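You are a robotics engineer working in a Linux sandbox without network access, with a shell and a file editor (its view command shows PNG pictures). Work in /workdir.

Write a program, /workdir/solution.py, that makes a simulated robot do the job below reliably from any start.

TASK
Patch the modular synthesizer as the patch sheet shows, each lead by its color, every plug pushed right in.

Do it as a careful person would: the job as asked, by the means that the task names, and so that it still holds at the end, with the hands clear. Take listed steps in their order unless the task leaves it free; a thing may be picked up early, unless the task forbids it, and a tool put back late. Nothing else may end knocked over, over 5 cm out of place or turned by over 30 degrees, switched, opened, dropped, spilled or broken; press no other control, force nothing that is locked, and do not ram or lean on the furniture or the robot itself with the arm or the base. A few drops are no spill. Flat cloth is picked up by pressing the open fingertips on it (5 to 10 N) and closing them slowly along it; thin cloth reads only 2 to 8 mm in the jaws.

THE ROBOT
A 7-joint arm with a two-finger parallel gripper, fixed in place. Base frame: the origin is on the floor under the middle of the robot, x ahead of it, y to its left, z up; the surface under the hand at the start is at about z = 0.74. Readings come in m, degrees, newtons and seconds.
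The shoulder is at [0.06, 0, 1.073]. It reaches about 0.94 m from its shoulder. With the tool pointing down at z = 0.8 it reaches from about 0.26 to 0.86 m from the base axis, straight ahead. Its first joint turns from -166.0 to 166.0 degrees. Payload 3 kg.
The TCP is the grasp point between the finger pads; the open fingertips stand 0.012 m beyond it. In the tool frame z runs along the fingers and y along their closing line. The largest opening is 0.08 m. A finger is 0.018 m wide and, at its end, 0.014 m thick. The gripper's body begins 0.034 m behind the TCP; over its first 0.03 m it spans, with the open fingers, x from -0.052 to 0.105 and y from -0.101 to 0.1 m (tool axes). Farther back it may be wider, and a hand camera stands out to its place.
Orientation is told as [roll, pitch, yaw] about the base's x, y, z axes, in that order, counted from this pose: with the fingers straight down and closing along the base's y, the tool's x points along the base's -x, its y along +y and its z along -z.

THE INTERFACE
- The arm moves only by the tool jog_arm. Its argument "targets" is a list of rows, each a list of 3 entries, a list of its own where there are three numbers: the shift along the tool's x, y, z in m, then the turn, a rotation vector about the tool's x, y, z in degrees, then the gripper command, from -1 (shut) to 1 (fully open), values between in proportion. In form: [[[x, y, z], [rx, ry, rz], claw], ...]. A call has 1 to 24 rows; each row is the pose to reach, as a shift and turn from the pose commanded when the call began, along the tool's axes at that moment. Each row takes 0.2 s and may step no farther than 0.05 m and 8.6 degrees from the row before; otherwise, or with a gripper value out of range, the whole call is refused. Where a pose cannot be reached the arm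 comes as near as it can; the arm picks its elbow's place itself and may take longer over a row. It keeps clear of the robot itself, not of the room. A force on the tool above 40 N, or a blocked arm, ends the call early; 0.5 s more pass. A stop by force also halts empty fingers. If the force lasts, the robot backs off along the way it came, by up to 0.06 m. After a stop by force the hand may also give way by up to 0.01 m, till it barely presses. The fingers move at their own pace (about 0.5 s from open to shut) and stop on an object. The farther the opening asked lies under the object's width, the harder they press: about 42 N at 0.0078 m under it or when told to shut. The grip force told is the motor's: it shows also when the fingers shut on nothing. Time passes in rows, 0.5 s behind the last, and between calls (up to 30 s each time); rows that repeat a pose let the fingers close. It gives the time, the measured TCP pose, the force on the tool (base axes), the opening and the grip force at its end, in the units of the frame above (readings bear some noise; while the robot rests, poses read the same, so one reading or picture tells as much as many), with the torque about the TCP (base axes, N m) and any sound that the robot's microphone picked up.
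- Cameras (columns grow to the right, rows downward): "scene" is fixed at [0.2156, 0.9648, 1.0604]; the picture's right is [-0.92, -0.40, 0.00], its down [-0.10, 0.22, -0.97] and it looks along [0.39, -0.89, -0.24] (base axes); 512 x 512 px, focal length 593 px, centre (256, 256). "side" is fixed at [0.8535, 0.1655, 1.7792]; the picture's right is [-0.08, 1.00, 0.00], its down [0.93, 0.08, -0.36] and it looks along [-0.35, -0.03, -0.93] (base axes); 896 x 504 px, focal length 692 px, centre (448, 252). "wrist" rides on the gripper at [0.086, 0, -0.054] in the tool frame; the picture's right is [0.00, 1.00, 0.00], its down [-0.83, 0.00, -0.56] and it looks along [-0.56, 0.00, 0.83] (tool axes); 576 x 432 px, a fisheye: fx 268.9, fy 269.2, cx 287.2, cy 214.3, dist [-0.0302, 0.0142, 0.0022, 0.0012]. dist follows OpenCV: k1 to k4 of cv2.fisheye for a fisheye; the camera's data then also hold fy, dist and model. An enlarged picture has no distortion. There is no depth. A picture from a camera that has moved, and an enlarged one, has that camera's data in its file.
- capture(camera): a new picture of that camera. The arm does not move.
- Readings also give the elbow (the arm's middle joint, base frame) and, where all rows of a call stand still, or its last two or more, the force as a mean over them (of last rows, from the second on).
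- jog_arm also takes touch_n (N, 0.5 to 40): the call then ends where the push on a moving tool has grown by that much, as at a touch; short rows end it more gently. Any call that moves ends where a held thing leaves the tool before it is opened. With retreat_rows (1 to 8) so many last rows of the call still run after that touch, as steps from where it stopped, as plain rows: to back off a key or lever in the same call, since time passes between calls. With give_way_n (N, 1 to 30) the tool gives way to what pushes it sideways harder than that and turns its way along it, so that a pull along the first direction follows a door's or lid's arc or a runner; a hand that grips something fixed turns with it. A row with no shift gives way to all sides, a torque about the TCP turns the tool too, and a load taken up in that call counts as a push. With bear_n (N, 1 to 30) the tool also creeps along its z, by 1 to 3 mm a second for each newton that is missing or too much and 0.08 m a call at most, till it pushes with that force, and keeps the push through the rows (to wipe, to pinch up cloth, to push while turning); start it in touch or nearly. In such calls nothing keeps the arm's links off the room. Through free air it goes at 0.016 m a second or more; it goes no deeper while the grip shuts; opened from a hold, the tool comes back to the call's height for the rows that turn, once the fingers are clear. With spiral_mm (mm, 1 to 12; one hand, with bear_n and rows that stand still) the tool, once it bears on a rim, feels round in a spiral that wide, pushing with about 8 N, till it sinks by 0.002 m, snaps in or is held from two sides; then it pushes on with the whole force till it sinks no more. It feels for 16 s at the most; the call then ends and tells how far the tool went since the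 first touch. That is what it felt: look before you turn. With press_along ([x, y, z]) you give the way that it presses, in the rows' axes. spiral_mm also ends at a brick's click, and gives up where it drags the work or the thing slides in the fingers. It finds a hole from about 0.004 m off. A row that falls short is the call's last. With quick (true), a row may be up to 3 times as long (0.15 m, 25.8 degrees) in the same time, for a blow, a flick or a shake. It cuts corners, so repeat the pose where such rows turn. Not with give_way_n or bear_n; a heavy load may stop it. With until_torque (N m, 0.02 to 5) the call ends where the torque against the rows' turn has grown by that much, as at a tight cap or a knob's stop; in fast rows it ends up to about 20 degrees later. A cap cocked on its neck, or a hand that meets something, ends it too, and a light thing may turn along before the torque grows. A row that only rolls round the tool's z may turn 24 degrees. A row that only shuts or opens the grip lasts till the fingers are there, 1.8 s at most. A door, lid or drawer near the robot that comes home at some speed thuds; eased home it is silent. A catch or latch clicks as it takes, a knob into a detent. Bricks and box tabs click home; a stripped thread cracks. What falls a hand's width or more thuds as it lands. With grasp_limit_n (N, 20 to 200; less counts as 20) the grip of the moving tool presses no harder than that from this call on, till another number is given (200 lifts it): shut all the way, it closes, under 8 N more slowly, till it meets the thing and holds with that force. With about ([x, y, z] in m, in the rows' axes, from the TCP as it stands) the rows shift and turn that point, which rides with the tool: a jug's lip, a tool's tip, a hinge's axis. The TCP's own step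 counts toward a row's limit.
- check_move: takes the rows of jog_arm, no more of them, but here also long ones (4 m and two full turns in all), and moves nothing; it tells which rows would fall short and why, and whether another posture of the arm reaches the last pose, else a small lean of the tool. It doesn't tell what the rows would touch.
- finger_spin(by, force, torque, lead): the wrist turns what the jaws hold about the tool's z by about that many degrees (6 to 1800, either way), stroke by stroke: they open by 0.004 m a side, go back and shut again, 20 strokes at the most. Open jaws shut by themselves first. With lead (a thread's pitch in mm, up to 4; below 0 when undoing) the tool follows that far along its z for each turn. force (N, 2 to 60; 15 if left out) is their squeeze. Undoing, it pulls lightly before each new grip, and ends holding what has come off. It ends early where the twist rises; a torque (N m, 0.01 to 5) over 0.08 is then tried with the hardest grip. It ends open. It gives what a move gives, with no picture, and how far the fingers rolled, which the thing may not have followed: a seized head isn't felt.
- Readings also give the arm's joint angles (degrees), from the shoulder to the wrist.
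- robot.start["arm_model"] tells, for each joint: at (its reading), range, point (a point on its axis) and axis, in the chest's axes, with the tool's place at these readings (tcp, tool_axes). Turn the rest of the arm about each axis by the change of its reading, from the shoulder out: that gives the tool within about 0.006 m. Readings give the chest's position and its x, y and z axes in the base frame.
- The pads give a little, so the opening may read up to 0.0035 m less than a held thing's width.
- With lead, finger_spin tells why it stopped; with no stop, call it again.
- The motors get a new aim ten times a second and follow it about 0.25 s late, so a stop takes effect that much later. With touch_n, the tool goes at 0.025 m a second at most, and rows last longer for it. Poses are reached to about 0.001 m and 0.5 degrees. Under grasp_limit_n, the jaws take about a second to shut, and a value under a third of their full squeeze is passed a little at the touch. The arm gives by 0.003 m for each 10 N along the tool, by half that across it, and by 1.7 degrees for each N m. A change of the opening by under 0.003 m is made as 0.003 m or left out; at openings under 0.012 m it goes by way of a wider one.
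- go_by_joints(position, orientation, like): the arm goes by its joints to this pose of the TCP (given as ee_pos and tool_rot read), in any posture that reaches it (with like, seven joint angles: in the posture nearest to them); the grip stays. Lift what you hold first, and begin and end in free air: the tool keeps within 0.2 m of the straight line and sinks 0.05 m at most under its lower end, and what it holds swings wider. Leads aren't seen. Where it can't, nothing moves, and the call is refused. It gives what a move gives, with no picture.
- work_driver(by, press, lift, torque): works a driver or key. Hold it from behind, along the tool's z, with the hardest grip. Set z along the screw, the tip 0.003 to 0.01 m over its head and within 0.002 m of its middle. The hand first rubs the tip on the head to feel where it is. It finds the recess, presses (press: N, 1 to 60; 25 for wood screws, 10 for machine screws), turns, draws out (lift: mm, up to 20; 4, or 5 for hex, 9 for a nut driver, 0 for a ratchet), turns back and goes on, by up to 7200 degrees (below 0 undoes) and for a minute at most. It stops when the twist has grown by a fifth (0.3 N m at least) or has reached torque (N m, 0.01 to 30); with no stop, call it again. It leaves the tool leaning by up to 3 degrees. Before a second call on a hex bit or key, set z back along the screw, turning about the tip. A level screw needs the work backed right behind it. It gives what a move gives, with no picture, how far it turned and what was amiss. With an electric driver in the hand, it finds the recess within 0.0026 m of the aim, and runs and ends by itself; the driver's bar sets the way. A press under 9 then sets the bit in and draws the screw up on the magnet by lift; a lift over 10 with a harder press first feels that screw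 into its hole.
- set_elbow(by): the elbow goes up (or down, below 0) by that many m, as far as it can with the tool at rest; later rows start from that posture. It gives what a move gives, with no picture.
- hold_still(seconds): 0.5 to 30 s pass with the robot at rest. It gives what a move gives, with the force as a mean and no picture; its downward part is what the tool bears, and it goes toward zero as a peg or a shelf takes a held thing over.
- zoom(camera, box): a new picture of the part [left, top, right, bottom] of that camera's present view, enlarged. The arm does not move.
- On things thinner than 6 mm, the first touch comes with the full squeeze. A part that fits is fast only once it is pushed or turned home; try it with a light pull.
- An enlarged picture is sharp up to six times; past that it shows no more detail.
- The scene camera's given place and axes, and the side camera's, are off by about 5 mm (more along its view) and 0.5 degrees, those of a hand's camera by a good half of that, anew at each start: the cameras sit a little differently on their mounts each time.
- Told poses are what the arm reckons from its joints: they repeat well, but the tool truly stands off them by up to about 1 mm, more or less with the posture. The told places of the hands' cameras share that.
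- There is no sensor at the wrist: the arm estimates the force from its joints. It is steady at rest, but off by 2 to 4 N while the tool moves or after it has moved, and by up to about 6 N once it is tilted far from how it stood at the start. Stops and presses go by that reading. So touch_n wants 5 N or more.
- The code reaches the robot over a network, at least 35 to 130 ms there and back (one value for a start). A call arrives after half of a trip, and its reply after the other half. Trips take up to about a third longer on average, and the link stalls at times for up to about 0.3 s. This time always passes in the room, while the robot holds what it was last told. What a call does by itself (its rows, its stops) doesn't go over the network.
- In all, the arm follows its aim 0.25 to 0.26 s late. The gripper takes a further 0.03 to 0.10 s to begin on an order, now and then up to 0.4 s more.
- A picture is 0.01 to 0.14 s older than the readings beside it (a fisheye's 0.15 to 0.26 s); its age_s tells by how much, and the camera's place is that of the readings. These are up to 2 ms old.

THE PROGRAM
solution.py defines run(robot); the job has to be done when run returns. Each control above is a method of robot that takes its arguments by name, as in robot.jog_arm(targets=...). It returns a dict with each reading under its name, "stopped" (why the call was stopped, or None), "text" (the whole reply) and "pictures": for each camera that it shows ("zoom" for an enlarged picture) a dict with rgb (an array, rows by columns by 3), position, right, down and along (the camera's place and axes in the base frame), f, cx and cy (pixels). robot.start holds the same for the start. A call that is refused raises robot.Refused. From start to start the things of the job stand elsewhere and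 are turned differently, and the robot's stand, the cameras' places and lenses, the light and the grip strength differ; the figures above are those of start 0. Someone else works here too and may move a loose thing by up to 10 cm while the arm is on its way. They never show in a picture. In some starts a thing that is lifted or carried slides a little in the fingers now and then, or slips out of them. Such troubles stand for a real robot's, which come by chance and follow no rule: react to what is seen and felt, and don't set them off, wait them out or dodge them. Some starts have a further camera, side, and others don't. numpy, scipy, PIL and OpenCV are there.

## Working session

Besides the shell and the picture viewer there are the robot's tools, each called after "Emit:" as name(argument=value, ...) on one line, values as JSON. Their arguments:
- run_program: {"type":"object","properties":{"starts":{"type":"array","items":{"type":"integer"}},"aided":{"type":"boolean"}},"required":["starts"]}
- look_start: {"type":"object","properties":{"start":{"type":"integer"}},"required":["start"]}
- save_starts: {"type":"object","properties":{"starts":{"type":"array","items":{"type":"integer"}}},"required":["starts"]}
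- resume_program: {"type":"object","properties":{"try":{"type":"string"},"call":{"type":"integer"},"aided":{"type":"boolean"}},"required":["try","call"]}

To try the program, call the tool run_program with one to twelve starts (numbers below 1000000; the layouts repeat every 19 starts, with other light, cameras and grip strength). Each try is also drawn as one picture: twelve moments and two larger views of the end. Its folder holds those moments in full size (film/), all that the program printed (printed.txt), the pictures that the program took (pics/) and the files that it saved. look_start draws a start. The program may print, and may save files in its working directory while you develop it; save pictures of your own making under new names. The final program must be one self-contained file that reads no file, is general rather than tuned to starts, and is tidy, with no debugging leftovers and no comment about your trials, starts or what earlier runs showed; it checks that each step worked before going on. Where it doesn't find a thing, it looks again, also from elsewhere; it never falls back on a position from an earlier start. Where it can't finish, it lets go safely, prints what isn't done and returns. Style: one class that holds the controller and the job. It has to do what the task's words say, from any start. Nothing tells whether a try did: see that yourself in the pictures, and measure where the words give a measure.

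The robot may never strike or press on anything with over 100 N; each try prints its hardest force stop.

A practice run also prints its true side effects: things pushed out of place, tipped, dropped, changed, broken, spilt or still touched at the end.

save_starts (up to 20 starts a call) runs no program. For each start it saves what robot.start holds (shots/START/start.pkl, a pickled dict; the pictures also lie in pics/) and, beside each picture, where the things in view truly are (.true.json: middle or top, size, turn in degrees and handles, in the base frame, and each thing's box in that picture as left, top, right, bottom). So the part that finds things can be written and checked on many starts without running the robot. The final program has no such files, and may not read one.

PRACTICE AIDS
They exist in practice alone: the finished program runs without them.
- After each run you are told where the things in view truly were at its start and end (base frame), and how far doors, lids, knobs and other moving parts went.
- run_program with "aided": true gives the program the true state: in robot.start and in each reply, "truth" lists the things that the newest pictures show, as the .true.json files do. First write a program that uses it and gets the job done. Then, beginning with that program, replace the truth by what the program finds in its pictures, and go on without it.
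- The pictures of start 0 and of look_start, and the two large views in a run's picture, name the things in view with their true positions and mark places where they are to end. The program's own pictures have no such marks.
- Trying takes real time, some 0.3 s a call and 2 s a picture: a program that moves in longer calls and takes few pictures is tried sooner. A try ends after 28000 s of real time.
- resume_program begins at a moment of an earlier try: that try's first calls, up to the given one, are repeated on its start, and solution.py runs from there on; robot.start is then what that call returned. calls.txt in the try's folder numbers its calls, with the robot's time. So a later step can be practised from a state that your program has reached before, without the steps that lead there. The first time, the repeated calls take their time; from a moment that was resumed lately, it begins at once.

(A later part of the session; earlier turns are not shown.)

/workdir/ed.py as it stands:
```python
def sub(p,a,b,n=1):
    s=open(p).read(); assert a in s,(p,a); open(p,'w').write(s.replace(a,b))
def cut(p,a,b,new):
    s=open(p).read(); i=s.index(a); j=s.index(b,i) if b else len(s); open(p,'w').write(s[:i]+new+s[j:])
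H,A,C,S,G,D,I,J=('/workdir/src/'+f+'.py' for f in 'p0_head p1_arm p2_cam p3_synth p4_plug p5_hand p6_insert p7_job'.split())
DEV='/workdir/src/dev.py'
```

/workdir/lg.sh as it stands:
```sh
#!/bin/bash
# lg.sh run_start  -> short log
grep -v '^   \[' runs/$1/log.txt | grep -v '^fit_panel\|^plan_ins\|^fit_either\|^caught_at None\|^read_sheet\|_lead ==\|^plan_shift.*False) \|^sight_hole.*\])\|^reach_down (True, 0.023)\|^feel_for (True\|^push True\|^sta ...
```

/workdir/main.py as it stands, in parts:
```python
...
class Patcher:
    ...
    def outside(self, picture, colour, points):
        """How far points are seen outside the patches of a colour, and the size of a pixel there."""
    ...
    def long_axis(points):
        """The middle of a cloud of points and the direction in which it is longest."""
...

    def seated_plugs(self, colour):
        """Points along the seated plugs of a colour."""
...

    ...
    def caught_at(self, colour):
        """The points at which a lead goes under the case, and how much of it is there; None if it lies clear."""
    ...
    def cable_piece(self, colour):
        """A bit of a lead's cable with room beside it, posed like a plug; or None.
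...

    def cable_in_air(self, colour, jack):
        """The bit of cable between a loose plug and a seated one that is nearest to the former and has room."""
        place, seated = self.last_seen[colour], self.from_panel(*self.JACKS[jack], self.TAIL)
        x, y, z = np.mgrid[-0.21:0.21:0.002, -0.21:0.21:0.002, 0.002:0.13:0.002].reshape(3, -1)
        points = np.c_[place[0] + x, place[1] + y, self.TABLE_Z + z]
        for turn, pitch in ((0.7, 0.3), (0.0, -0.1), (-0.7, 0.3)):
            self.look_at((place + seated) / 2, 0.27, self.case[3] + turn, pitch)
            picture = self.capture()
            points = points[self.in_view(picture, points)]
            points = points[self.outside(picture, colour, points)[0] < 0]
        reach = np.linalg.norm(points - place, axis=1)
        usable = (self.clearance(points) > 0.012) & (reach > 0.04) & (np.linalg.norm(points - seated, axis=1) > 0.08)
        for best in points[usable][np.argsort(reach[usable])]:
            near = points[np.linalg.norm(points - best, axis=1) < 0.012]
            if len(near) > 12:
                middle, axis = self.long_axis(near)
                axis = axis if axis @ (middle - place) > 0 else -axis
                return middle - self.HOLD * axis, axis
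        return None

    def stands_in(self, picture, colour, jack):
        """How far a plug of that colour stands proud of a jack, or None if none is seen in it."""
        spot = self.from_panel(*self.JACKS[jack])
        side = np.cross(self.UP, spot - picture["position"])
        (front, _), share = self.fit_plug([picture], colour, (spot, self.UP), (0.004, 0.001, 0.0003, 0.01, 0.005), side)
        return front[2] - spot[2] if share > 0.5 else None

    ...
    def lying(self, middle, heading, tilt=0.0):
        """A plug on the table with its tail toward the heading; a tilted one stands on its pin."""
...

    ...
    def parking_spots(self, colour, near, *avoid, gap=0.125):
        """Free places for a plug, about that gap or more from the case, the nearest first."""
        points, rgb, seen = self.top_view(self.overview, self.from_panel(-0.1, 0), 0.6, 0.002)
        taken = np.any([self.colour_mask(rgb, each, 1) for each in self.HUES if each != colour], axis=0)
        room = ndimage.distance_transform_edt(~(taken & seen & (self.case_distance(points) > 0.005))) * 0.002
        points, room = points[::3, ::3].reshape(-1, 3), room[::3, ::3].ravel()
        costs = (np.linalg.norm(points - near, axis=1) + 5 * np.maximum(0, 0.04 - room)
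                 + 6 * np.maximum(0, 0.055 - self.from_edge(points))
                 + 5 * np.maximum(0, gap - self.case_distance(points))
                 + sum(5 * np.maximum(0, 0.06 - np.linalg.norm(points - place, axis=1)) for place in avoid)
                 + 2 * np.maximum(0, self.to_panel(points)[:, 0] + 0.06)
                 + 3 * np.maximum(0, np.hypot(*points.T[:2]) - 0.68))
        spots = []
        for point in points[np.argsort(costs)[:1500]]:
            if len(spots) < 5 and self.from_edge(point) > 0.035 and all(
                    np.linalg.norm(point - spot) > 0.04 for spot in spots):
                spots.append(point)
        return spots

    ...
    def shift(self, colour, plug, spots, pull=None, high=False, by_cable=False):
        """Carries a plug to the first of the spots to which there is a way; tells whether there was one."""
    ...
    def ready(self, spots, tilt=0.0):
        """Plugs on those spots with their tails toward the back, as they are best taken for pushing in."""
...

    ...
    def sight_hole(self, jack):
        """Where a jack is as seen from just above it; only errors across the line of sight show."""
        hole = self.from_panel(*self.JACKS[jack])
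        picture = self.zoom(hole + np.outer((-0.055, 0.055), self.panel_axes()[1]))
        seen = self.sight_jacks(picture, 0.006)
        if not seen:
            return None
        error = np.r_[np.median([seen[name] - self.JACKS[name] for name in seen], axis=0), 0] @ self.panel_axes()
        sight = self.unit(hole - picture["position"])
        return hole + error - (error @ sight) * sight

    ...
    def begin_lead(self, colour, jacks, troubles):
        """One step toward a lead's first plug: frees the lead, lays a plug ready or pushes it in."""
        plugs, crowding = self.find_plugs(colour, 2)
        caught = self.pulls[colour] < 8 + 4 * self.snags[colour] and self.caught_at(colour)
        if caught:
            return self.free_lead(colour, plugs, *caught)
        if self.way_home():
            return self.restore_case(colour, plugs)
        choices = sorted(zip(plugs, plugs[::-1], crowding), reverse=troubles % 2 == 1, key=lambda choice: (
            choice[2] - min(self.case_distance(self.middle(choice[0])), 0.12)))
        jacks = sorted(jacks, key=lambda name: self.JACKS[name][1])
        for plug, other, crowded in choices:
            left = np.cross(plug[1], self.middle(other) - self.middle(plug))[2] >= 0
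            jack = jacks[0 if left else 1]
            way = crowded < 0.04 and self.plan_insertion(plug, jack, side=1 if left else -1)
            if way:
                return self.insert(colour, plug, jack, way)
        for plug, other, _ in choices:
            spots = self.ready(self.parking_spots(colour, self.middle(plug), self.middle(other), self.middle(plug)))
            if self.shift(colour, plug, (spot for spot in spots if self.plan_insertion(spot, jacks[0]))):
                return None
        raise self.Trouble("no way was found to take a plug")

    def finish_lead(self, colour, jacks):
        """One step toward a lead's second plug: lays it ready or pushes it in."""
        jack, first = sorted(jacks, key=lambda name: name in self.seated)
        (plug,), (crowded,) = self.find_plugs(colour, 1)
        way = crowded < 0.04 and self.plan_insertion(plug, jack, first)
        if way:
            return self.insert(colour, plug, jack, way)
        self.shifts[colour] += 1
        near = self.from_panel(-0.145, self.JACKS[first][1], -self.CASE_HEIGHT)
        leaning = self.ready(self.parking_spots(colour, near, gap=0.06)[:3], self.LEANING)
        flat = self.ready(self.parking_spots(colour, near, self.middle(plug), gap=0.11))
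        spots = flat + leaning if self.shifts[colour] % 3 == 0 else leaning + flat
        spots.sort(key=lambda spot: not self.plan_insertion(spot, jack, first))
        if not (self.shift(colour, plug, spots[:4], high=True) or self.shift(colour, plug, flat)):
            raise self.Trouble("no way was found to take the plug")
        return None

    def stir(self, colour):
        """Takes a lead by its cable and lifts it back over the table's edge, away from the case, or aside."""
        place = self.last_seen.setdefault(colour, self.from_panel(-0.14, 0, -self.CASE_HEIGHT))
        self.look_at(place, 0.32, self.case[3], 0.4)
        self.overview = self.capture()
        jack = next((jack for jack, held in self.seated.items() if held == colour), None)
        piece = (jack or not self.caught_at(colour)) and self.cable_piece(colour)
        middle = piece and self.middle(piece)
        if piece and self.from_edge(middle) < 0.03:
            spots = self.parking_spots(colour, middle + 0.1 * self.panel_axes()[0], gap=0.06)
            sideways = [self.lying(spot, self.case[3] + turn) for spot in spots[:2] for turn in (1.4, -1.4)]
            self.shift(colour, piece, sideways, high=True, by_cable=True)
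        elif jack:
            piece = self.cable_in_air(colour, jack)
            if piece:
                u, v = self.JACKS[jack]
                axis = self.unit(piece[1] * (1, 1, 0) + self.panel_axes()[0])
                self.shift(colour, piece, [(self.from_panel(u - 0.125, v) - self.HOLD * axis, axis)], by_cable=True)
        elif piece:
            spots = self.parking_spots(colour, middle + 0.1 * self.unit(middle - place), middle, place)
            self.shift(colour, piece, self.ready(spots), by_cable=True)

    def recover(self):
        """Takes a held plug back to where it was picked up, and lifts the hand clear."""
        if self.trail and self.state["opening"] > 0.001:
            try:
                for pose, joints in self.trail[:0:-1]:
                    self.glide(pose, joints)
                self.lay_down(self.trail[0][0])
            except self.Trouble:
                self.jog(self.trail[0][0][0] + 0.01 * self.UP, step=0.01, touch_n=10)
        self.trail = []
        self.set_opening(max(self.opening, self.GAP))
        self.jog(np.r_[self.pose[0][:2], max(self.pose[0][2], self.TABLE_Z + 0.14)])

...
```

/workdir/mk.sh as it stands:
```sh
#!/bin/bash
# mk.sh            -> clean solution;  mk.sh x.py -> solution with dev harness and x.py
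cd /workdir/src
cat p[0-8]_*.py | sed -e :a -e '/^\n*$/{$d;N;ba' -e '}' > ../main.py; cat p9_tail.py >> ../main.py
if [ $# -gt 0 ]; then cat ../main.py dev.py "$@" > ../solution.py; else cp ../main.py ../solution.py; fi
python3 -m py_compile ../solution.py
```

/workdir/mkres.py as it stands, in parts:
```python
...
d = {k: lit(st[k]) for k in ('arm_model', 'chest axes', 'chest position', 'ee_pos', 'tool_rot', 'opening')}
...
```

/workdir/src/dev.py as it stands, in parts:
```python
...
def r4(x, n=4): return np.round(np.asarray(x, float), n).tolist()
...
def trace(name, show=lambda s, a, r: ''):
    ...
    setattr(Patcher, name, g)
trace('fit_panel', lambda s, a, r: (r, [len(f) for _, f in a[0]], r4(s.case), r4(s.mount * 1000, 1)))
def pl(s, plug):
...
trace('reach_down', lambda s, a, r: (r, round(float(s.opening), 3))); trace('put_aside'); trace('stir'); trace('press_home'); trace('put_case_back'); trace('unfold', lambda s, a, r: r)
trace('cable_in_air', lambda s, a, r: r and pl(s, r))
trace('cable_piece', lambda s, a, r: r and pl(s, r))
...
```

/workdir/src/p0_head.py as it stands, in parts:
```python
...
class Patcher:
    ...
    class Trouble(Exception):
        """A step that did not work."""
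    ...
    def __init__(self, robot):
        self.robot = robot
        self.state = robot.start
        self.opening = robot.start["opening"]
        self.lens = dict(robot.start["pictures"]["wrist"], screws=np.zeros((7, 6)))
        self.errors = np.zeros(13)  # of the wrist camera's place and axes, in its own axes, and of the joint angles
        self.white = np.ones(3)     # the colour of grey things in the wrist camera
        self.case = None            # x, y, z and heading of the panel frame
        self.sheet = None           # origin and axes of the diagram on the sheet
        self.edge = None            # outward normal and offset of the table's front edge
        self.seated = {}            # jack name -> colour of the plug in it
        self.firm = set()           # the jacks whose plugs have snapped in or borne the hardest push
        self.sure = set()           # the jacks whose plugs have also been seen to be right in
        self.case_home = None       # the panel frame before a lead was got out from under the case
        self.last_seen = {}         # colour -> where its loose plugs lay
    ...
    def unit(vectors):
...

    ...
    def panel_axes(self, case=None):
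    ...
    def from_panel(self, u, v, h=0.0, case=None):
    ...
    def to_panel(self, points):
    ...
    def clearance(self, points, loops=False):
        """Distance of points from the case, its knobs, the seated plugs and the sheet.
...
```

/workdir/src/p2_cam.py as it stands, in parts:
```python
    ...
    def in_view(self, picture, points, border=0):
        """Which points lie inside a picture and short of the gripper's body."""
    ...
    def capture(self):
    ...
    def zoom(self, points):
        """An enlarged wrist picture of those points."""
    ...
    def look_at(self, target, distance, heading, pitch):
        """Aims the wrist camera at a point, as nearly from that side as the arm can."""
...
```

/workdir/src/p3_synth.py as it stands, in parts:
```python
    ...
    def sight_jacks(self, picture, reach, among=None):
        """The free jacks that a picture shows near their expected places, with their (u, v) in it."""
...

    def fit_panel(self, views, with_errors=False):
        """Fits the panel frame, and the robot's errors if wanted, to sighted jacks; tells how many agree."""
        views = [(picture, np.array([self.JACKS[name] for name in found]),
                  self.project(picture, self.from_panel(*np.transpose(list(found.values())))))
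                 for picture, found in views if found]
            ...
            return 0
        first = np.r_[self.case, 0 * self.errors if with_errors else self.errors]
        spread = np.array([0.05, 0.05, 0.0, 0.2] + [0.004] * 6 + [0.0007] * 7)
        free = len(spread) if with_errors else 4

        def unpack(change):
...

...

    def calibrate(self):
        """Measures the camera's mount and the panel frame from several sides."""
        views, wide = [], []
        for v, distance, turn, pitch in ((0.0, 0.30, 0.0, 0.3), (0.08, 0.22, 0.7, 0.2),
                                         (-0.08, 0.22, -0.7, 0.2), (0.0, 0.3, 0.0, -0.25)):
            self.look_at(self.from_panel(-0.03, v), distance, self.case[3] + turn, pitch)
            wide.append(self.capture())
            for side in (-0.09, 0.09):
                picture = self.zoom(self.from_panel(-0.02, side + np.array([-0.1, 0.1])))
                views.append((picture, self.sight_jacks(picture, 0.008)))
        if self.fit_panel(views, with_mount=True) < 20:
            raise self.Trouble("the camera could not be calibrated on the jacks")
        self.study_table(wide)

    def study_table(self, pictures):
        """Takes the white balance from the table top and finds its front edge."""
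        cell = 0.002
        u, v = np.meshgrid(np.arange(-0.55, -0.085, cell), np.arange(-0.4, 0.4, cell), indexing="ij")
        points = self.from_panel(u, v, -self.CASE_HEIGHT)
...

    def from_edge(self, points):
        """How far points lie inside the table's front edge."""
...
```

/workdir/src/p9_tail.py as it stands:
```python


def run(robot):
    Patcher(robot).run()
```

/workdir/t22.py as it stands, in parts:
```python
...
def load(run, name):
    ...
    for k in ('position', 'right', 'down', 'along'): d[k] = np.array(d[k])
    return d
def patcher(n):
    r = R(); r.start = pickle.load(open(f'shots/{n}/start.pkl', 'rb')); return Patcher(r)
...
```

```bash
cd /workdir; cat > e14.py <<'EOF'
from ed import *
sub(H, """        self.white = np.ones(3) """, """        self.calibrated = False
        self.white = np.ones(3) """)
sub(S, '''    def fit_panel(self, views, with_errors=False):
        """Fits the panel frame, and the robot's errors if wanted, to sighted jacks; tells how many agree."""''',
'''    def fit_panel(self, views):
        """Fits the panel frame, and the robot's errors until they are known, to sighted jacks; tells how many agree."""''')
sub(S, "0 * self.errors if with_errors else self.errors]", "self.errors * self.calibrated]")
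sub(S, "free = len(spread) if with_errors else 4", "free = 4 if self.calibrated else len(spread)")
cut(S, '    def calibrate(', '    def study_table(', '''    def calibrate(self):
        """Measures the robot's errors and the panel frame from several sides."""
        self.calibrated = False
        close, wide = [], []
        for v, distance, turn, pitch in ((0.0, 0.30, 0.0, 0.3), (0.08, 0.22, 0.7, 0.2),
                                         (-0.08, 0.22, -0.7, 0.2), (0.0, 0.3, 0.0, -0.25)):
            self.look_at(self.from_panel(-0.03, v), distance, self.case[3] + turn, pitch)
            wide.append(self.capture())
            close += [self.zoom(self.from_panel(-0.02, side + np.array([-0.1, 0.1]))) for side in (-0.09, 0.09)]
        for reach in (0.013, 0.006):
            views = [(picture, self.sight_jacks(picture, reach)) for picture in close]
            agree = self.fit_panel(views)
        if agree < max(24, 0.85 * sum(len(found) for _, found in views)) or sum(bool(found) for _, found in views) < 7:
            raise self.Trouble("the camera could not be calibrated on the jacks")
        self.calibrated = True
        self.study_table(wide)

''')
sub(I, '''        seen = self.sight_jacks(picture, 0.006)
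''', '''        seen = self.sight_jacks(picture, 0.006) or self.sight_jacks(picture, 0.012)
''')
cut(G, '    def cable_in_air(', '    def stands_in(', '''    def cable_in_air(self, colour, jack):
        """Bits of the cable between a loose plug and a seated one, posed like plugs, from the loose end on."""
        place, seated = self.last_seen[colour], self.from_panel(*self.JACKS[jack], self.TAIL)
        x, y, z = np.mgrid[-0.21:0.21:0.002, -0.21:0.21:0.002, 0.002:0.13:0.002].reshape(3, -1)
        points = np.c_[place[0] + x, place[1] + y, self.TABLE_Z + z]
        for turn, pitch in ((0.7, 0.3), (0.0, -0.1), (-0.7, 0.3)):
            self.look_at((place + seated) / 2, 0.27, self.case[3] + turn, pitch)
            picture = self.capture()
            points = points[self.in_view(picture, points)]
            points = points[self.outside(picture, colour, points)[0] < 0]
        reach = np.linalg.norm(points - place, axis=1)
        usable = (self.clearance(points) > 0.008) & (reach > 0.04) & (np.linalg.norm(points - seated, axis=1) > 0.08)
        pieces = []
        for point in points[usable][np.argsort(reach[usable])]:
            near = points[np.linalg.norm(points - point, axis=1) < 0.012]
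            if len(near) > 12 and all(np.linalg.norm(self.middle(piece) - point) > 0.015 for piece in pieces):
                middle, axis = self.long_axis(near)
                axis = axis if axis @ (middle - place) > 0 else -axis
                pieces.append((middle - self.HOLD * axis, axis))
        return sorted(pieces, key=lambda piece: abs(piece[1][2]) > 0.7)

''')
sub(J, '''            piece = self.cable_in_air(colour, jack)
            if piece:
                u, v = self.JACKS[jack]
                axis = self.unit(piece[1] * (1, 1, 0) + self.panel_axes()[0])
                self.shift(colour, piece, [(self.from_panel(u - 0.125, v) - self.HOLD * axis, axis)], by_cable=True)
''', '''            goal = self.from_panel(self.JACKS[jack][0] - 0.125, self.JACKS[jack][1])
            for piece in self.cable_in_air(colour, jack):
                axis = self.unit(self.unit(piece[1] * (1, 1, 0)) + self.panel_axes()[0])
                if self.shift(colour, piece, [(goal - self.HOLD * axis, axis)], by_cable=True):
                    return
''')
sub(DEV, "r4(s.mount * 1000, 1)", "r4(s.errors * 1000, 1)")
sub(DEV, "trace('cable_in_air', lambda s, a, r: r and pl(s, r))", "trace('cable_in_air', lambda s, a, r: [pl(s, p) for p in r])")
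sub('t22.py', "    return d\n", "    d['screws'] = np.zeros((7, 6))\n    return d\n")
EOF
python3 e14.py; ./mk.sh x0.py; cat mkres.py; cat src/x8.py; grep -n "cable_piece" runs/032_start32/log.txt; n=$(grep -n '^cable_piece' runs/032_start32/log.txt | sed -n 2p | cut -d: -f1); sed -n "$((n-4)),$((n+8))p" runs/032_start32/log.txt | cut -c1-130
```

```text
# mkres.py start 'python statements'  -> src/x8.py for resume_program
import sys, pickle, numpy as np
n = int(sys.argv[1]); st = pickle.load(open(f'shots/{n}/start.pkl', 'rb'))
def lit(x):
    if isinstance(x, dict): return {k: lit(v) for k, v in x.items() if k != 'rgb'}
    return np.asarray(x).tolist() if isinstance(x, (np.ndarray, np.generic, list, tuple)) else x
d = {k: lit(st[k]) for k in ('arm_model', 'chest axes', 'chest position', 'ee_pos', 'tool_rot', 'opening')}
d['pictures'] = {'wrist': lit(st['pictures']['wrist'])}
body = '\n'.join('        ' + l for l in sys.argv[2].split('\n'))
open('src/x8.py', 'w').write(f'''
START = {d!r}
def run(robot):
    w = START['pictures']['wrist']
    for k in ('position', 'right', 'down', 'along'): w[k] = np.array(w[k])
    w['rgb'] = np.zeros((432, 576, 3), np.uint8)
    p = Proxy(robot); now = p.start; p.start = START
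    s = Patcher(p); s.state = now; s.opening = now['opening']
    try:
{body}
    except Enough: log('GAVE UP')
    finally: log('END', s.robot.t, 'cpu', time.process_time())
''')

START = {'arm_model': {'at': [15.51, -42.87, -9.84, 157.44, -7.4, 65.13, 11.36], 'range': [[-164.0, 164.0], [-99.0, 99.0], [-164.0, 164.0], [6.0, 174.0], [-164.0, 164.0], [-33.0, 179.0], [-209.0, 119.0]], 'point': [[0.06, 0.0, 0.0], [0.06, 0.0, 0.0], [-0.1472, -0.0575, 0.2316], [-0.086, -0.0551, 0.2869], [0.2915, 0.01, 0.2], [0.2915, 0.01, 0.2], [0.3779, 0.0273, 0.0931]], 'axis': [[0.0, 0.0, 1.0], [-0.2673, 0.9636, 0.0], [-0.6556, -0.1819, 0.7329], [-0.1427, 0.9829, 0.1163], [0.8899, 0.1789, -0.4196], [-0.1974, 0.9803, -0.0007], [0.0011, -0.0004, -1.0]], 'slides': [False, False, False, False, False, False, False], 'tcp': [0.378, 0.0272, -0.0069], 'tool_axes': [[-1.0, -0.0003, -0.0011], [-0.0003, 1.0, -0.0004], [0.0011, -0.0004, -1.0]]}, 'chest axes': [[1.0, -0.0002, 0.0], [0.0002, 1.0, 0.0], [0.0, 0.0, 1.0]], 'chest position': [-0.0, 0.0001, 1.0729], 'ee_pos': [0.378, 0.0272, 1.0662], 'tool_rot': [0.0, -0.1, 0.0], 'opening': 0.0799, 'pictures': {'wrist': {'position': [0.2911, 0.0271, 1.1203], 'right': [0.0005, 1.0, -0.0009], 'down': [0.8263, 0.0, 0.5633], 'along': [0.5633, -0.0009, -0.8263], 'f': 268.9, 'cx': 287.2, 'cy': 214.3, 'fy': 269.2, 'dist': [-0.0302, 0.0142, 0.0022, 0.0012], 'model': 'fisheye', 'age_s': 0.169}}}
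def run(robot):
    w = START['pictures']['wrist']
    for k in ('position', 'right', 'down', 'along'): w[k] = np.array(w[k])
    w['rgb'] = np.zeros((432, 576, 3), np.uint8)
    p = Proxy(robot); now = p.start; p.start = START
    s = Patcher(p); s.state = now; s.opening = now['opening']
    try:
        s.case = np.array([0.573, 0.162, 0.787, 0.0129]); s.mount = np.array([0.5, -0.3, -3.5, -0.1, -1.5, -0.5]) / 1000
        s.seated = {"OSCILLATOR PITCH": "yellow", "OSCILLATOR RAMP": "red", "FILTER IN": "red", "FILTER OUT": "blue", "AMPLIFIER IN": "blue"}
        s.set_opening(0.08); s.look_at(s.from_panel(-0.03, 0), 0.3, s.case[3], 0.3); a = s.capture(); s.look_at(s.from_panel(-0.03, 0), 0.3, s.case[3], -0.25); s.study_table([a, s.capture()]); s.read_sheet()
        s.last_seen["yellow"] = s.from_panel(-0.15, 0.095, -0.047)
        s.patch_lead("yellow", ("SEQUENCER PITCH", "OSCILLATOR PITCH"))
    except Enough: log('GAVE UP')
    finally: log('END', s.robot.t, 'cpu', time.process_time())
445:cable_piece None 
527:cable_piece None 
850:cable_piece None 
   [460] jog t608.5 p[0.1554, 0.415, 0.9124] r[-0.1, 2.8, 11.3] F[0.2, -1.4, -0.1] op0.0795 q[20, -7, 58, 150, 15, 36, 54] 
   [461] jog t609.3 p[0.1554, 0.415, 0.9124] r[-0.1, 2.8, 11.3] F[0.1, -1.3, 0.0] op0.0795 q[20, -7, 58, 150, 15, 36, 54] 
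   [462] go_ t611.0 p[0.1952, 0.4266, 0.9829] r[0.1, 22.8, 51.0] F[-1.2, -0.9, 0.4] op0.0795 q[18, 3, 52, 128, 6, 72, 17] 
   [464] capture
cable_piece None 
   [465] go_ t614.2 p[0.233, 0.4479, 0.9703] r[0.2, 17.0, 91.3] F[-2.0, -0.6, 0.5] op0.0795 q[19, 8, 53, 126, -12, 66, -12] 
   [467] capture
   [468] go_ t618.1 p[0.1812, 0.3958, 0.9509] r[0.3, -5.6, 50.9] F[-2.4, -0.4, 1.8] op0.0795 q[23, -22, 54, 154, 26, 36, 4] 
   [470] capture
   [471] go_ t621.3 p[0.221, 0.4573, 0.9699] r[-0.2, 17.2, 10.8] F[-3.7, -1.3, 2.0] op0.0795 q[18, 4, 48, 130, 14, 58, 48] 
   [473] capture
cable_in_air [-86, 154, -32] hd66 tl19 
plan_shift ('[-86, 154, -32] hd66 tl19', '->', '[-125, 95, 0] hd32 tl0', False, False) 
```

```bash
cd /workdir; python3 mkres.py 13 's.case = np.array([0.3419, 0.4295, 0.787, 0.8924]); s.errors[:6] = np.array([0.5, -1.9, -1.5, 3.0, 3.9, -1.0]) / 1000; s.calibrated = True
s.seated = {"OSCILLATOR PITCH": "yellow"}; s.firm = {"OSCILLATOR PITCH"}
s.set_opening(0.08); s.look_at(s.from_panel(-0.03, 0), 0.3, s.case[3], 0.3); a = s.capture(); s.look_at(s.from_panel(-0.03, 0), 0.3, s.case[3], -0.25); s.study_table([a, s.capture()]); s.read_sheet()
s.last_seen["yellow"] = s.from_panel(-0.09, 0.112, -0.047)
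s.patch_row({"yellow": ("SEQUENCER PITCH", "OSCILLATOR PITCH")})'; ./mk.sh x8.py; sed -n 461p runs/032_start32/calls.txt
```

```text
461 609.3 s jog_arm
```

Emit:
resume_program(try="032_start32", call=461)

```text
start 32: the program ran to its end; ended at 1060 s after 356 calls; force stops 0; side effects: none; picture: runs/033_start32/film.png
truly, at the start (base frame, m): yellow patch lead middle [0.405, 0.303, 0.743]; yellow patch plug middle [0.345, 0.213, 0.746], turned -24.0 degrees; yellow patch plug middle [0.379, 0.198, 0.746], turned -24.0 degrees; green patch lead middle [0.057, 0.693, 0.743]; green patch plug middle [-0.032, 0.631, 0.746], turned -45.0 degrees; green patch plug middle [-0.005, 0.604, 0.746], turned -45.0 degrees; red patch lead middle [0.475, 0.189, 0.743]; red patch plug middle [0.408, 0.104, 0.746], turned -28.0 degrees; red patch plug middle [0.441, 0.086, 0.746], turned -28.0 degrees; blue patch lead middle [0.071, 0.548, 0.743]; blue patch plug middle [-0.01, 0.476, 0.746], turned -38.0 degrees; blue patch plug middle [0.02, 0.452, 0.746], turned -38.0 degrees; purple patch lead middle [0.677, 0.155, 0.743]; purple patch plug middle [0.571, 0.135, 0.746], turned -69.0 degrees; purple patch plug middle [0.584, 0.099, 0.746], turned -69.0 degrees; modular synthesizer middle [0.341, 0.43, 0.77], turned -39.0 degrees
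truly, at the end (base frame, m): yellow patch lead middle [0.198, 0.525, 0.877]; yellow patch plug middle [0.269, 0.49, 0.798], turned 50.0 degrees; yellow patch plug middle [0.21, 0.538, 0.798], turned 6.0 degrees; green patch lead middle [0.057, 0.693, 0.743]; green patch plug middle [-0.032, 0.631, 0.746], turned -45.0 degrees; green patch plug middle [-0.005, 0.604, 0.746], turned -45.0 degrees; red patch lead middle [0.474, 0.189, 0.743]; red patch plug middle [0.408, 0.104, 0.746], turned -26.0 degrees; red patch plug middle [0.441, 0.086, 0.746], turned -28.0 degrees; blue patch lead middle [0.071, 0.548, 0.743]; blue patch plug middle [-0.01, 0.476, 0.746], turned -38.0 degrees; blue patch plug middle [0.02, 0.452, 0.746], turned -38.0 degrees; purple patch lead middle [0.677, 0.155, 0.743]; purple patch plug middle [0.571, 0.135, 0.746], turned -69.0 degrees; purple patch plug middle [0.584, 0.099, 0.746], turned -69.0 degrees; modular synthesizer middle [0.343, 0.43, 0.77], turned -39.0 degrees
yellow lead: no way was found to take the plug
yellow lead: no way was found to take the plug
yellow lead: no way was found to take the plug
yellow lead: no way was found to take the plug
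yellow lead: the fingers did not get it
yellow lead: the plug did not find its jack
```

```bash
cd /workdir; ./lg.sh 033_start32 330; grep -c . runs/033_start32/log.txt; grep '^plan_shift' runs/033_start32/log.txt | grep -v high | tr -d "'()," | cut -c1-110 | sed -n 1,60p
```

```text
find_plugs yellow [[-90 113 -36] hd53 tl18 cr0.00 ] 
finish_lead TROUBLE no way was found to take the plug
find_plugs yellow [[-90 113 -36] hd53 tl18 cr0.00 ] 
finish_lead TROUBLE no way was found to take the plug
cable_piece None 
cable_in_air [[-86 153 -32] hd66 tl19 [-82 167 -29] hd76 tl9 [-45 170 30] hd-12 tl17 [-66 177 11] hd-39 tl57 [-58 173 23] hd-20 tl48] 
plan_shift [-45 170 30] hd-12 tl17 -> [-125 95 0] hd-6 tl0 False True 
take None [0 -17 -12] [-45 170 30] hd-12 tl17  
stir  
find_plugs yellow [[-98 85 -36] hd116 tl17 cr0.00 ] 
finish_lead TROUBLE no way was found to take the plug
find_plugs yellow [[-98 85 -35] hd116 tl17 cr0.00 ] 
finish_lead TROUBLE no way was found to take the plug
cable_piece [-104 136 -41] hd-3 tl0 
cable_in_air [[-128 110 -36] hd114 tl12 [-126 108 -15] hd175 tl-38 [-134 121 -32] hd115 tl10 [-136 132 -38] hd107 tl-12 [-120 129 11] hd-17 tl36 [-101 127 18] hd2 tl4 [-133 136 -3] hd141 tl-43 [-88 129 19] hd19 tl17 [-142 141 -30] hd113 tl37 [-75 135 24] hd22 tl5 [-127 124 29] hd-18 tl41 [-127 105 -24] hd79 tl63 [-141 144 -14] h
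plan_shift [-128 110 -36] hd114 tl12 -> [-125 95 0] hd57 tl0 False True 
take TROUBLE the fingers did not get it
stir TROUBLE the fingers did not get it
find_plugs yellow [[-107 96 -36] hd104 tl16 cr0.00 ] 
plan_shift [-107 96 -36] hd104 tl16 -> [-120 130 -31] hd0 tl27 high True 
take yellow [-8 4 102] [-105 97 -36] hd100 tl17  
find_plugs yellow [[-127 132 -35] hd51 tl20 cr0.00 ] 
plan_shift [-127 132 -35] hd51 tl20 -> [-148 347 -41] hd0 tl0 high True 
take yellow [0 0 51] [-127 132 -35] hd50 tl21  
find_plugs yellow [[-162 346 -41] hd-87 tl-0 cr0.00 ] 
take yellow [0 45 -87] [-166 347 -41] hd-78 tl0  
sight_tip True 
feel_for False [0 -45 26] 
put_aside  
finish_lead TROUBLE the plug did not find its jack
find_plugs yellow [[-140 222 -39] hd3 tl9 cr0.00 ] 
take yellow [0 29 3] [-140 222 -38] hd2 tl10  
sight_tip True 
END 1059.4 cpu 22.967192682
452
plan_shift [-90 113 -36] hd53 tl18 -> [-148 347 -41] hd0 tl0 False False 
plan_shift [-90 113 -36] hd53 tl18 -> [-106 342 -41] hd0 tl0 False False 
plan_shift [-90 113 -36] hd53 tl18 -> [-157 386 -41] hd0 tl0 False False 
plan_shift [-90 113 -36] hd53 tl18 -> [-64 337 -41] hd0 tl0 False False 
plan_shift [-90 113 -36] hd53 tl18 -> [-132 422 -41] hd0 tl0 False False 
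plan_shift [-90 113 -36] hd53 tl18 -> [-148 347 -41] hd0 tl0 False False 
plan_shift [-90 113 -36] hd53 tl18 -> [-106 342 -41] hd0 tl0 False False 
plan_shift [-90 113 -36] hd53 tl18 -> [-157 386 -41] hd0 tl0 False False 
plan_shift [-90 113 -36] hd53 tl18 -> [-64 337 -41] hd0 tl0 False False 
plan_shift [-90 113 -36] hd53 tl18 -> [-132 422 -41] hd0 tl0 False False 
plan_shift [-86 153 -32] hd66 tl19 -> [-125 95 0] hd33 tl0 False False 
plan_shift [-82 167 -29] hd76 tl9 -> [-125 95 0] hd38 tl0 False False 
plan_shift [-45 170 30] hd-12 tl17 -> [-125 95 0] hd-6 tl0 False True 
plan_shift [-98 85 -36] hd116 tl17 -> [-148 347 -41] hd0 tl0 False False 
plan_shift [-98 85 -36] hd116 tl17 -> [-106 342 -41] hd0 tl0 False False 
plan_shift [-98 85 -36] hd116 tl17 -> [-157 386 -41] hd0 tl0 False False 
plan_shift [-98 85 -36] hd116 tl17 -> [-64 337 -41] hd0 tl0 False False 
plan_shift [-98 85 -36] hd116 tl17 -> [-132 422 -41] hd0 tl0 False False 
plan_shift [-98 85 -35] hd116 tl17 -> [-140 346 -41] hd0 tl0 False False 
plan_shift [-98 85 -35] hd116 tl17 -> [-148 385 -41] hd0 tl0 False False 
plan_shift [-98 85 -35] hd116 tl17 -> [-97 341 -41] hd0 tl0 False False 
plan_shift [-98 85 -35] hd116 tl17 -> [-55 337 -41] hd0 tl0 False False 
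plan_shift [-98 85 -35] hd116 tl17 -> [-132 422 -41] hd0 tl0 False False 
plan_shift [-128 110 -36] hd114 tl12 -> [-125 95 0] hd57 tl0 False True 
```

```bash
cd /workdir; cat > e15.py <<'EOF'
from ed import *
cut(J, '    def stir(', '    def recover(', '''    def stir(self, colour):
        """Takes a lead by its cable and lifts it back over the table's edge, away from the case, or aside."""
        place = self.last_seen.setdefault(colour, self.from_panel(-0.14, 0, -self.CASE_HEIGHT))
        self.look_at(place, 0.32, self.case[3], 0.4)
        self.overview = self.capture()
        jack = next((jack for jack, held in self.seated.items() if held == colour), None)
        piece = (jack or not self.caught_at(colour)) and self.cable_piece(colour)
        at_edge = piece and self.from_edge(self.middle(piece)) < 0.03
        back, moves = self.panel_axes()[0], []
        if at_edge:
            spots = self.parking_spots(colour, self.middle(piece) + 0.1 * back, gap=0.06)[:2]
            moves = [(piece, [self.lying(spot, self.case[3] + turn) for spot in spots for turn in (1.4, -1.4)])]
        elif jack:
            hole = self.from_panel(*self.JACKS[jack])
            for piece in self.cable_in_air(colour, jack):
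                slack = 0.3 - 1.3 * np.linalg.norm(self.middle(piece) - place)
                goal = hole - np.clip(min(slack, self.from_edge(hole) - 0.06), 0.11, 0.17) * back
                axis = self.unit(self.unit(piece[1] * (1, 1, 0)) + back)
                moves.append((piece, [(goal - self.HOLD * axis, axis)]))
        elif piece:
            middle = self.middle(piece)
            spots = self.parking_spots(colour, middle + 0.1 * self.unit(middle - place), middle, place)
            moves = [(piece, self.ready(spots))]
        if not any(self.shift(colour, piece, spots, high=at_edge, by_cable=True) for piece, spots in moves):
            raise self.Trouble("no way was found to take its cable")

''')
sub(J, '''            raise self.Trouble("no way was found to take the plug")
        return None
''', '''            self.stir(colour)
        return None
''')
sub(J, '''        raise self.Trouble("no way was found to take a plug")
''', '''        return self.stir(colour)
''')
sub(D, '''                 + 2 * np.maximum(0, self.to_panel(points)[:, 0] + 0.06)
''', '''                 + sum(4 * np.maximum(0, np.linalg.norm(points - p, axis=1) - 0.24) for p in self.seated_plugs(colour))
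                 + 2 * np.maximum(0, self.to_panel(points)[:, 0] + 0.06)
''')
EOF
python3 e15.py; ./mk.sh x0.py; for s in 22 24; do echo == $s; ./lg.sh 032_start$s 120 | grep -B6 -A4 TROUBLE | grep -v '^--' | awk '!seen[$0]++' | head -40; done
```

```text
== 22
sight_tip True 
find_plugs purple [[-119 -128 -26] hd7 tl39 cr0.00 ] 
take purple [0 5 7] [-119 -128 -26] hd6 tl40  
feel_for False [0 -45 0] 
put_aside  
finish_lead TROUBLE the plug did not find its jack
find_plugs purple [[-142 -35 -40] hd-14 tl1 cr0.00 ] 
plan_shift [-142 -35 -40] hd-14 tl1 -> [-144 -135 -31] hd0 tl27 high True 
take purple [0 21 166] [-143 -35 -41] hd-14 tl0  
finish_lead TROUBLE the arm could not follow the way
cable_piece [-103 -57 -41] hd-24 tl0 
cable_in_air [-115 -52 -18] hd-40 tl48 
plan_shift [-115 -52 -18] hd-40 tl48 -> [-165 -133 0] hd-16 tl0 False True 
take None [0 48 140] [-115 -52 -18] hd-40 tl48  
stir  
find_plugs purple [[-173 -142 -35] hd25 tl20 cr0.00 ] 
take TROUBLE the fingers did not get it
finish_lead TROUBLE the fingers did not get it
find_plugs purple [[-154 -128 -37] hd32 tl13 cr0.00 ] 
plan_shift [-154 -128 -37] hd32 tl13 -> [-144 -135 -31] hd0 tl27 high True 
take purple [0 7 32] [-154 -128 -37] hd32 tl14  
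find_plugs purple [[-141 -132 -33] hd24 tl25 cr0.00 ] 
== 24
unfold False 
find_plugs green [[-160 94 -35] hd-9 tl20 cr0.00 ] 
take green [0 25 -9] [-160 94 -35] hd-9 tl20  
sight_tip True 
find_plugs purple [[-114 -441 -40] hd-3 tl0 cr0.00  [-116 -479 -40] hd-3 tl0 cr0.00 ] 
take purple [0 44 -3] [-113 -441 -41] hd-3 tl0  
begin_lead TROUBLE the arm could not follow the way
find_plugs purple [[-113 -435 -36] hd22 tl15 cr0.08  [-129 -458 -40] hd-11 tl0 cr0.41 ] 
plan_shift [-129 -458 -40] hd-11 tl0 -> [-117 -517 -41] hd0 tl0 False True 
reach_down False 0.012 
take purple [0 0 -11] [-129 -458 -41] hd-11 tl0  
```

```bash
cd /workdir; for s in 22 24; do echo == $s; n=$(grep -n 'could not follow' runs/032_start$s/log.txt | head -1 | cut -d: -f1); sed -n "$((n-9)),$((n+5))p" runs/032_start$s/log.txt | cut -c1-260; done; echo; n=$(grep -n '^feel_for (False' runs/032_start22/log.txt | head -1 | cut -d: -f1); sed -n "$((n-50)),$((n-38))p" runs/032_start22/log.txt | cut -c1-160; grep -n 'passed its limit' runs/032_start22/log.txt | cut -c1-200; grep -c REFUSED runs/032_*/log.txt
```

```text
== 22
   [805] jog t1081.7 p[0.3549, 0.2473, 0.7555] r[0.0, 20.4, -139.6] F[-0.4, 1.1, 0.4] op0.0111 q[-39, 47, 56, 150, -126, 31, -93] 
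take ('purple', [0, 21, 166], '[-143, -35, -41] hd-14 tl0', '') 
   [806] jog t1082.6 p[0.3551, 0.2472, 0.7966] r[0.0, 20.4, -139.6] F[-1.3, 0.4, 0.7] op0.0111 q[-43, 38, 63, 153, -118, 26, -96] 
   [807] go_by_joints REFUSED it found no way there; nothing moved [[0.35, 0.25, 0.9], [0.0, 20.67, -140.13], [-81.89, 19.26, 105.46, 162.56, -78.98, 12.27, -122.11]]
   [807] jog t1085.9 p[0.3539, 0.2467, 0.8955] r[0.0, 21.1, -140.3] F[0.2, -0.5, 0.1] op0.0111 q[54, -8, -27, 167, -51, -1, -142] 
   [808] go_by_joints REFUSED it found no way there; nothing moved [[0.37, 0.18, 0.92], [-1.0, 33.82, -133.46], [-96.54, 27.71, 99.13, 162.56, -121.42, 2.29, -107.77]]
   [808] jog t1087.2 p[0.3673, 0.1789, 0.9152] r[-0.9, 33.6, -133.3] F[-0.3, 1.7, -1.4] op0.0111 q[7, -7, -1, 174, -61, -25, -157] 
   [809] go_by_joints REFUSED it found no way there; nothing moved [[0.38, 0.11, 0.93], [0.0, 46.98, -125.67], [-104.91, 41.95, 85.57, 159.95, -141.56, -6.69, -117.22]]
   [809] jog t1088.4 p[0.3736, 0.1533, 0.9226] r[-1.2, 38.3, -130.7] F[-0.8, 2.2, 0.3] op0.0111 q[5, -4, -8, 174, -68, -33, -163] 
finish_lead TROUBLE the arm could not follow the way
   [810] go_ t1089.5 p[0.3671, 0.1787, 0.9151] r[-1.1, 33.5, -133.4] F[0.1, -0.5, 0.1] op0.0111 q[1, -7, 4, 174, -63, -26, -156] 
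   [811] go_ t1091.7 p[0.354, 0.2469, 0.8953] r[-0.1, 21.1, -140.4] F[-0.1, -2.5, -1.0] op0.0111 q[53, -8, -26, 168, -49, -2, -143] 
   [812] go_by_joints REFUSED it found no way there; nothing moved [[0.36, 0.25, 0.8], [-0.0, 20.4, -139.6], [-42.9, 38.2, 62.6, 153.2, -118.0, 25.7, -95.5]]
   [812] jog t1093.6 p[0.3551, 0.2472, 0.7965] r[0.2, 20.6, -139.6] F[-0.3, 1.5, -0.5] op0.0111 q[10, 18, 19, 144, -143, 3, -50] 
   [813] jog t1094.3 p[0.3548, 0.2471, 0.7741] r[-0.3, 20.4, -139.7] F[-0.9, 1.0, 1.7] op0.0111 q[8, 23, 21, 143, -146, 6, -48] 
== 24
   [625] go_ t899.0 p[0.4843, 0.0903, 1.0845] r[0.5, 44.5, 55.9] F[1.6, 0.1, 0.9] op0.0108 q[-48, 65, 103, 106, -55, 139, 11] 
   [626] go_ t900.3 p[0.3788, 0.0937, 1.0848] r[0.0, 44.9, 57.3] F[2.1, 0.1, 1.1] op0.0108 q[-57, 67, 112, 125, -43, 136, 23] 
   [627] go_ t901.4 p[0.2853, 0.1439, 1.085] r[-0.3, 44.7, 57.0] F[1.5, -1.0, 2.4] op0.0108 q[-55, 65, 116, 134, -31, 128, 36] 
   [628] go_ t902.4 p[0.1926, 0.1949, 1.0852] r[0.0, 44.4, 57.4] F[0.9, 1.2, 1.4] op0.0108 q[-49, 62, 119, 140, -20, 118, 46] 
   [629] go_ t903.9 p[0.2183, 0.2518, 1.0083] r[2.0, 14.9, 61.5] F[-0.7, -1.4, 1.9] op0.0108 q[-53, 70, 118, 152, -45, 94, 42] 
   [630] go_by_joints REFUSED it found no way there; nothing moved [[0.24, 0.31, 0.93], [2.18, -15.33, 64.52], [-57.13, 77.88, 100.24, 164.31, -86.24, 68.48, 44.9]]
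   [630] jog t906.2 p[0.2439, 0.3092, 0.9318] r[2.3, -15.5, 64.4] F[-0.2, 1.5, 1.9] op0.0108 q[-71, 40, 114, 167, -63, 32, 35] 
   [631] go_by_joints REFUSED it found no way there; nothing moved [[0.27, 0.37, 0.86], [0.0, -45.31, 68.73], [-52.71, 85.31, 69.07, 159.75, -146.04, 47.18, 57.78]]
   [631] jog t908.9 p[0.2598, 0.3457, 0.8834] r[1.0, -34.4, 67.1] F[-0.3, 0.6, 1.0] op0.0108 q[-82, -7, 131, 171, -30, -32, 14] 
begin_lead TROUBLE the arm could not follow the way
   [632] go_ t912.5 p[0.2438, 0.3096, 0.9315] r[2.2, -15.5, 64.3] F[-2.0, 3.3, 1.3] op0.0108 q[-71, 41, 114, 167, -64, 33, 36] 
   [633] go_ t914.7 p[0.2188, 0.2517, 1.0079] r[1.9, 14.7, 61.5] F[0.5, 1.8, 0.7] op0.0108 q[-54, 69, 118, 153, -45, 93, 41] 
   [634] go_ t916.1 p[0.1928, 0.1942, 1.0849] r[-0.1, 44.3, 57.4] F[1.3, 1.1, 0.6] op0.0108 q[-49, 60, 119, 140, -20, 118, 45] 
   [635] go_ t917.9 p[0.285, 0.1441, 1.0847] r[-0.3, 44.8, 56.9] F[-1.4, 1.0, 2.6] op0.0108 q[-56, 64, 116, 134, -30, 128, 35] 
   [636] go_ t919.1 p[0.3786, 0.094, 1.0846] r[0.1, 44.9, 57.3] F[-1.4, 1.8, 2.0] op0.0108 q[-58, 65, 111, 125, -43, 134, 21] 

   [718] go_ t971.8 p[0.4664, 0.3311, 0.9172] r[0.2, -45.5, 54.0] F[-0.6, 1.0, -0.4] op0.0107 q[105, 15, -62, 139, 128, 21, -128] 
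   [719] go_ t973.0 p[0.3965, 0.3312, 0.8554] r[0.1, -45.2, 54.2] F[-0.4, 0.0, -2.0] op0.0107 q[113, 22, -62, 146, 147, 28, -137] 
   [721] zoom
sight_hole ('ENVELOPE OUT', [-0.1, 1.1, -0.2]) 
   [722] zoom
sight_tip True 
   [723] jog t975.9 p[0.3951, 0.3329, 0.8226] r[0.1, -45.2, 54.2] F[-0.1, 1.5, -0.9] op0.0107 q[110, 30, -57, 146, 151, 34, -136] 
   [724] jog t977.1 p[0.3951, 0.333, 0.8214] r[0.1, -45.2, 54.2] F[-1.0, 0.3, -0.5] op0.0107 q[109, 30, -57, 146, 151, 34, -136] 
   [725] jog t978.5 p[0.3952, 0.3323, 0.8183] r[0.1, -45.2, 54.2] F[-1.3, 1.3, 1.1] op0.0107 q[109, 31, -57, 146, 151, 35, -136] stopped in row 5: the force on 
   [726] jog t979.3 p[0.395, 0.3324, 0.8243] r[0.2, -45.2, 54.2] F[0.1, 1.7, -2.0] op0.0107 q[110, 29, -58, 146, 150, 34, -136] 
   [727] jog t980.4 p[0.3969, 0.3335, 0.8221] r[0.1, -45.2, 54.2] F[-0.1, -0.4, 0.2] op0.0107 q[109, 30, -57, 146, 150, 34, -136] 
   [728] jog t981.5 p[0.3961, 0.3339, 0.8222] r[0.1, -45.2, 54.2] F[-0.6, 0.1, -1.6] op0.0107 q[109, 30, -57, 146, 151, 34, -136] 
   [729] jog t983.2 p[0.3959, 0.3341, 0.8183] r[0.1, -45.2, 54.2] F[-1.1, 1.6, -1.1] op0.0107 q[109, 31, -56, 146, 151, 35, -136] stopped in row 6: the force on
1037:   [953] jog t1280.1 p[0.3938, 0.3307, 0.8009] r[0.1, -45.9, 54.1] F[0.6, -0.5, 0.7] op0.0103 q[108, 34, -55, 146, 154, 38, -136] stopped in row 3: the force on the tool passed its limit at 
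runs/032_start19/log.txt:2
runs/032_start20/log.txt:2
runs/032_start21/log.txt:0
runs/032_start22/log.txt:6
runs/032_start23/log.txt:2
runs/032_start24/log.txt:10
runs/032_start25/log.txt:0
runs/032_start26/log.txt:0
runs/032_start28/log.txt:0
runs/032_start29/log.txt:1
runs/032_start32/log.txt:1
runs/032_start34/log.txt:0
```

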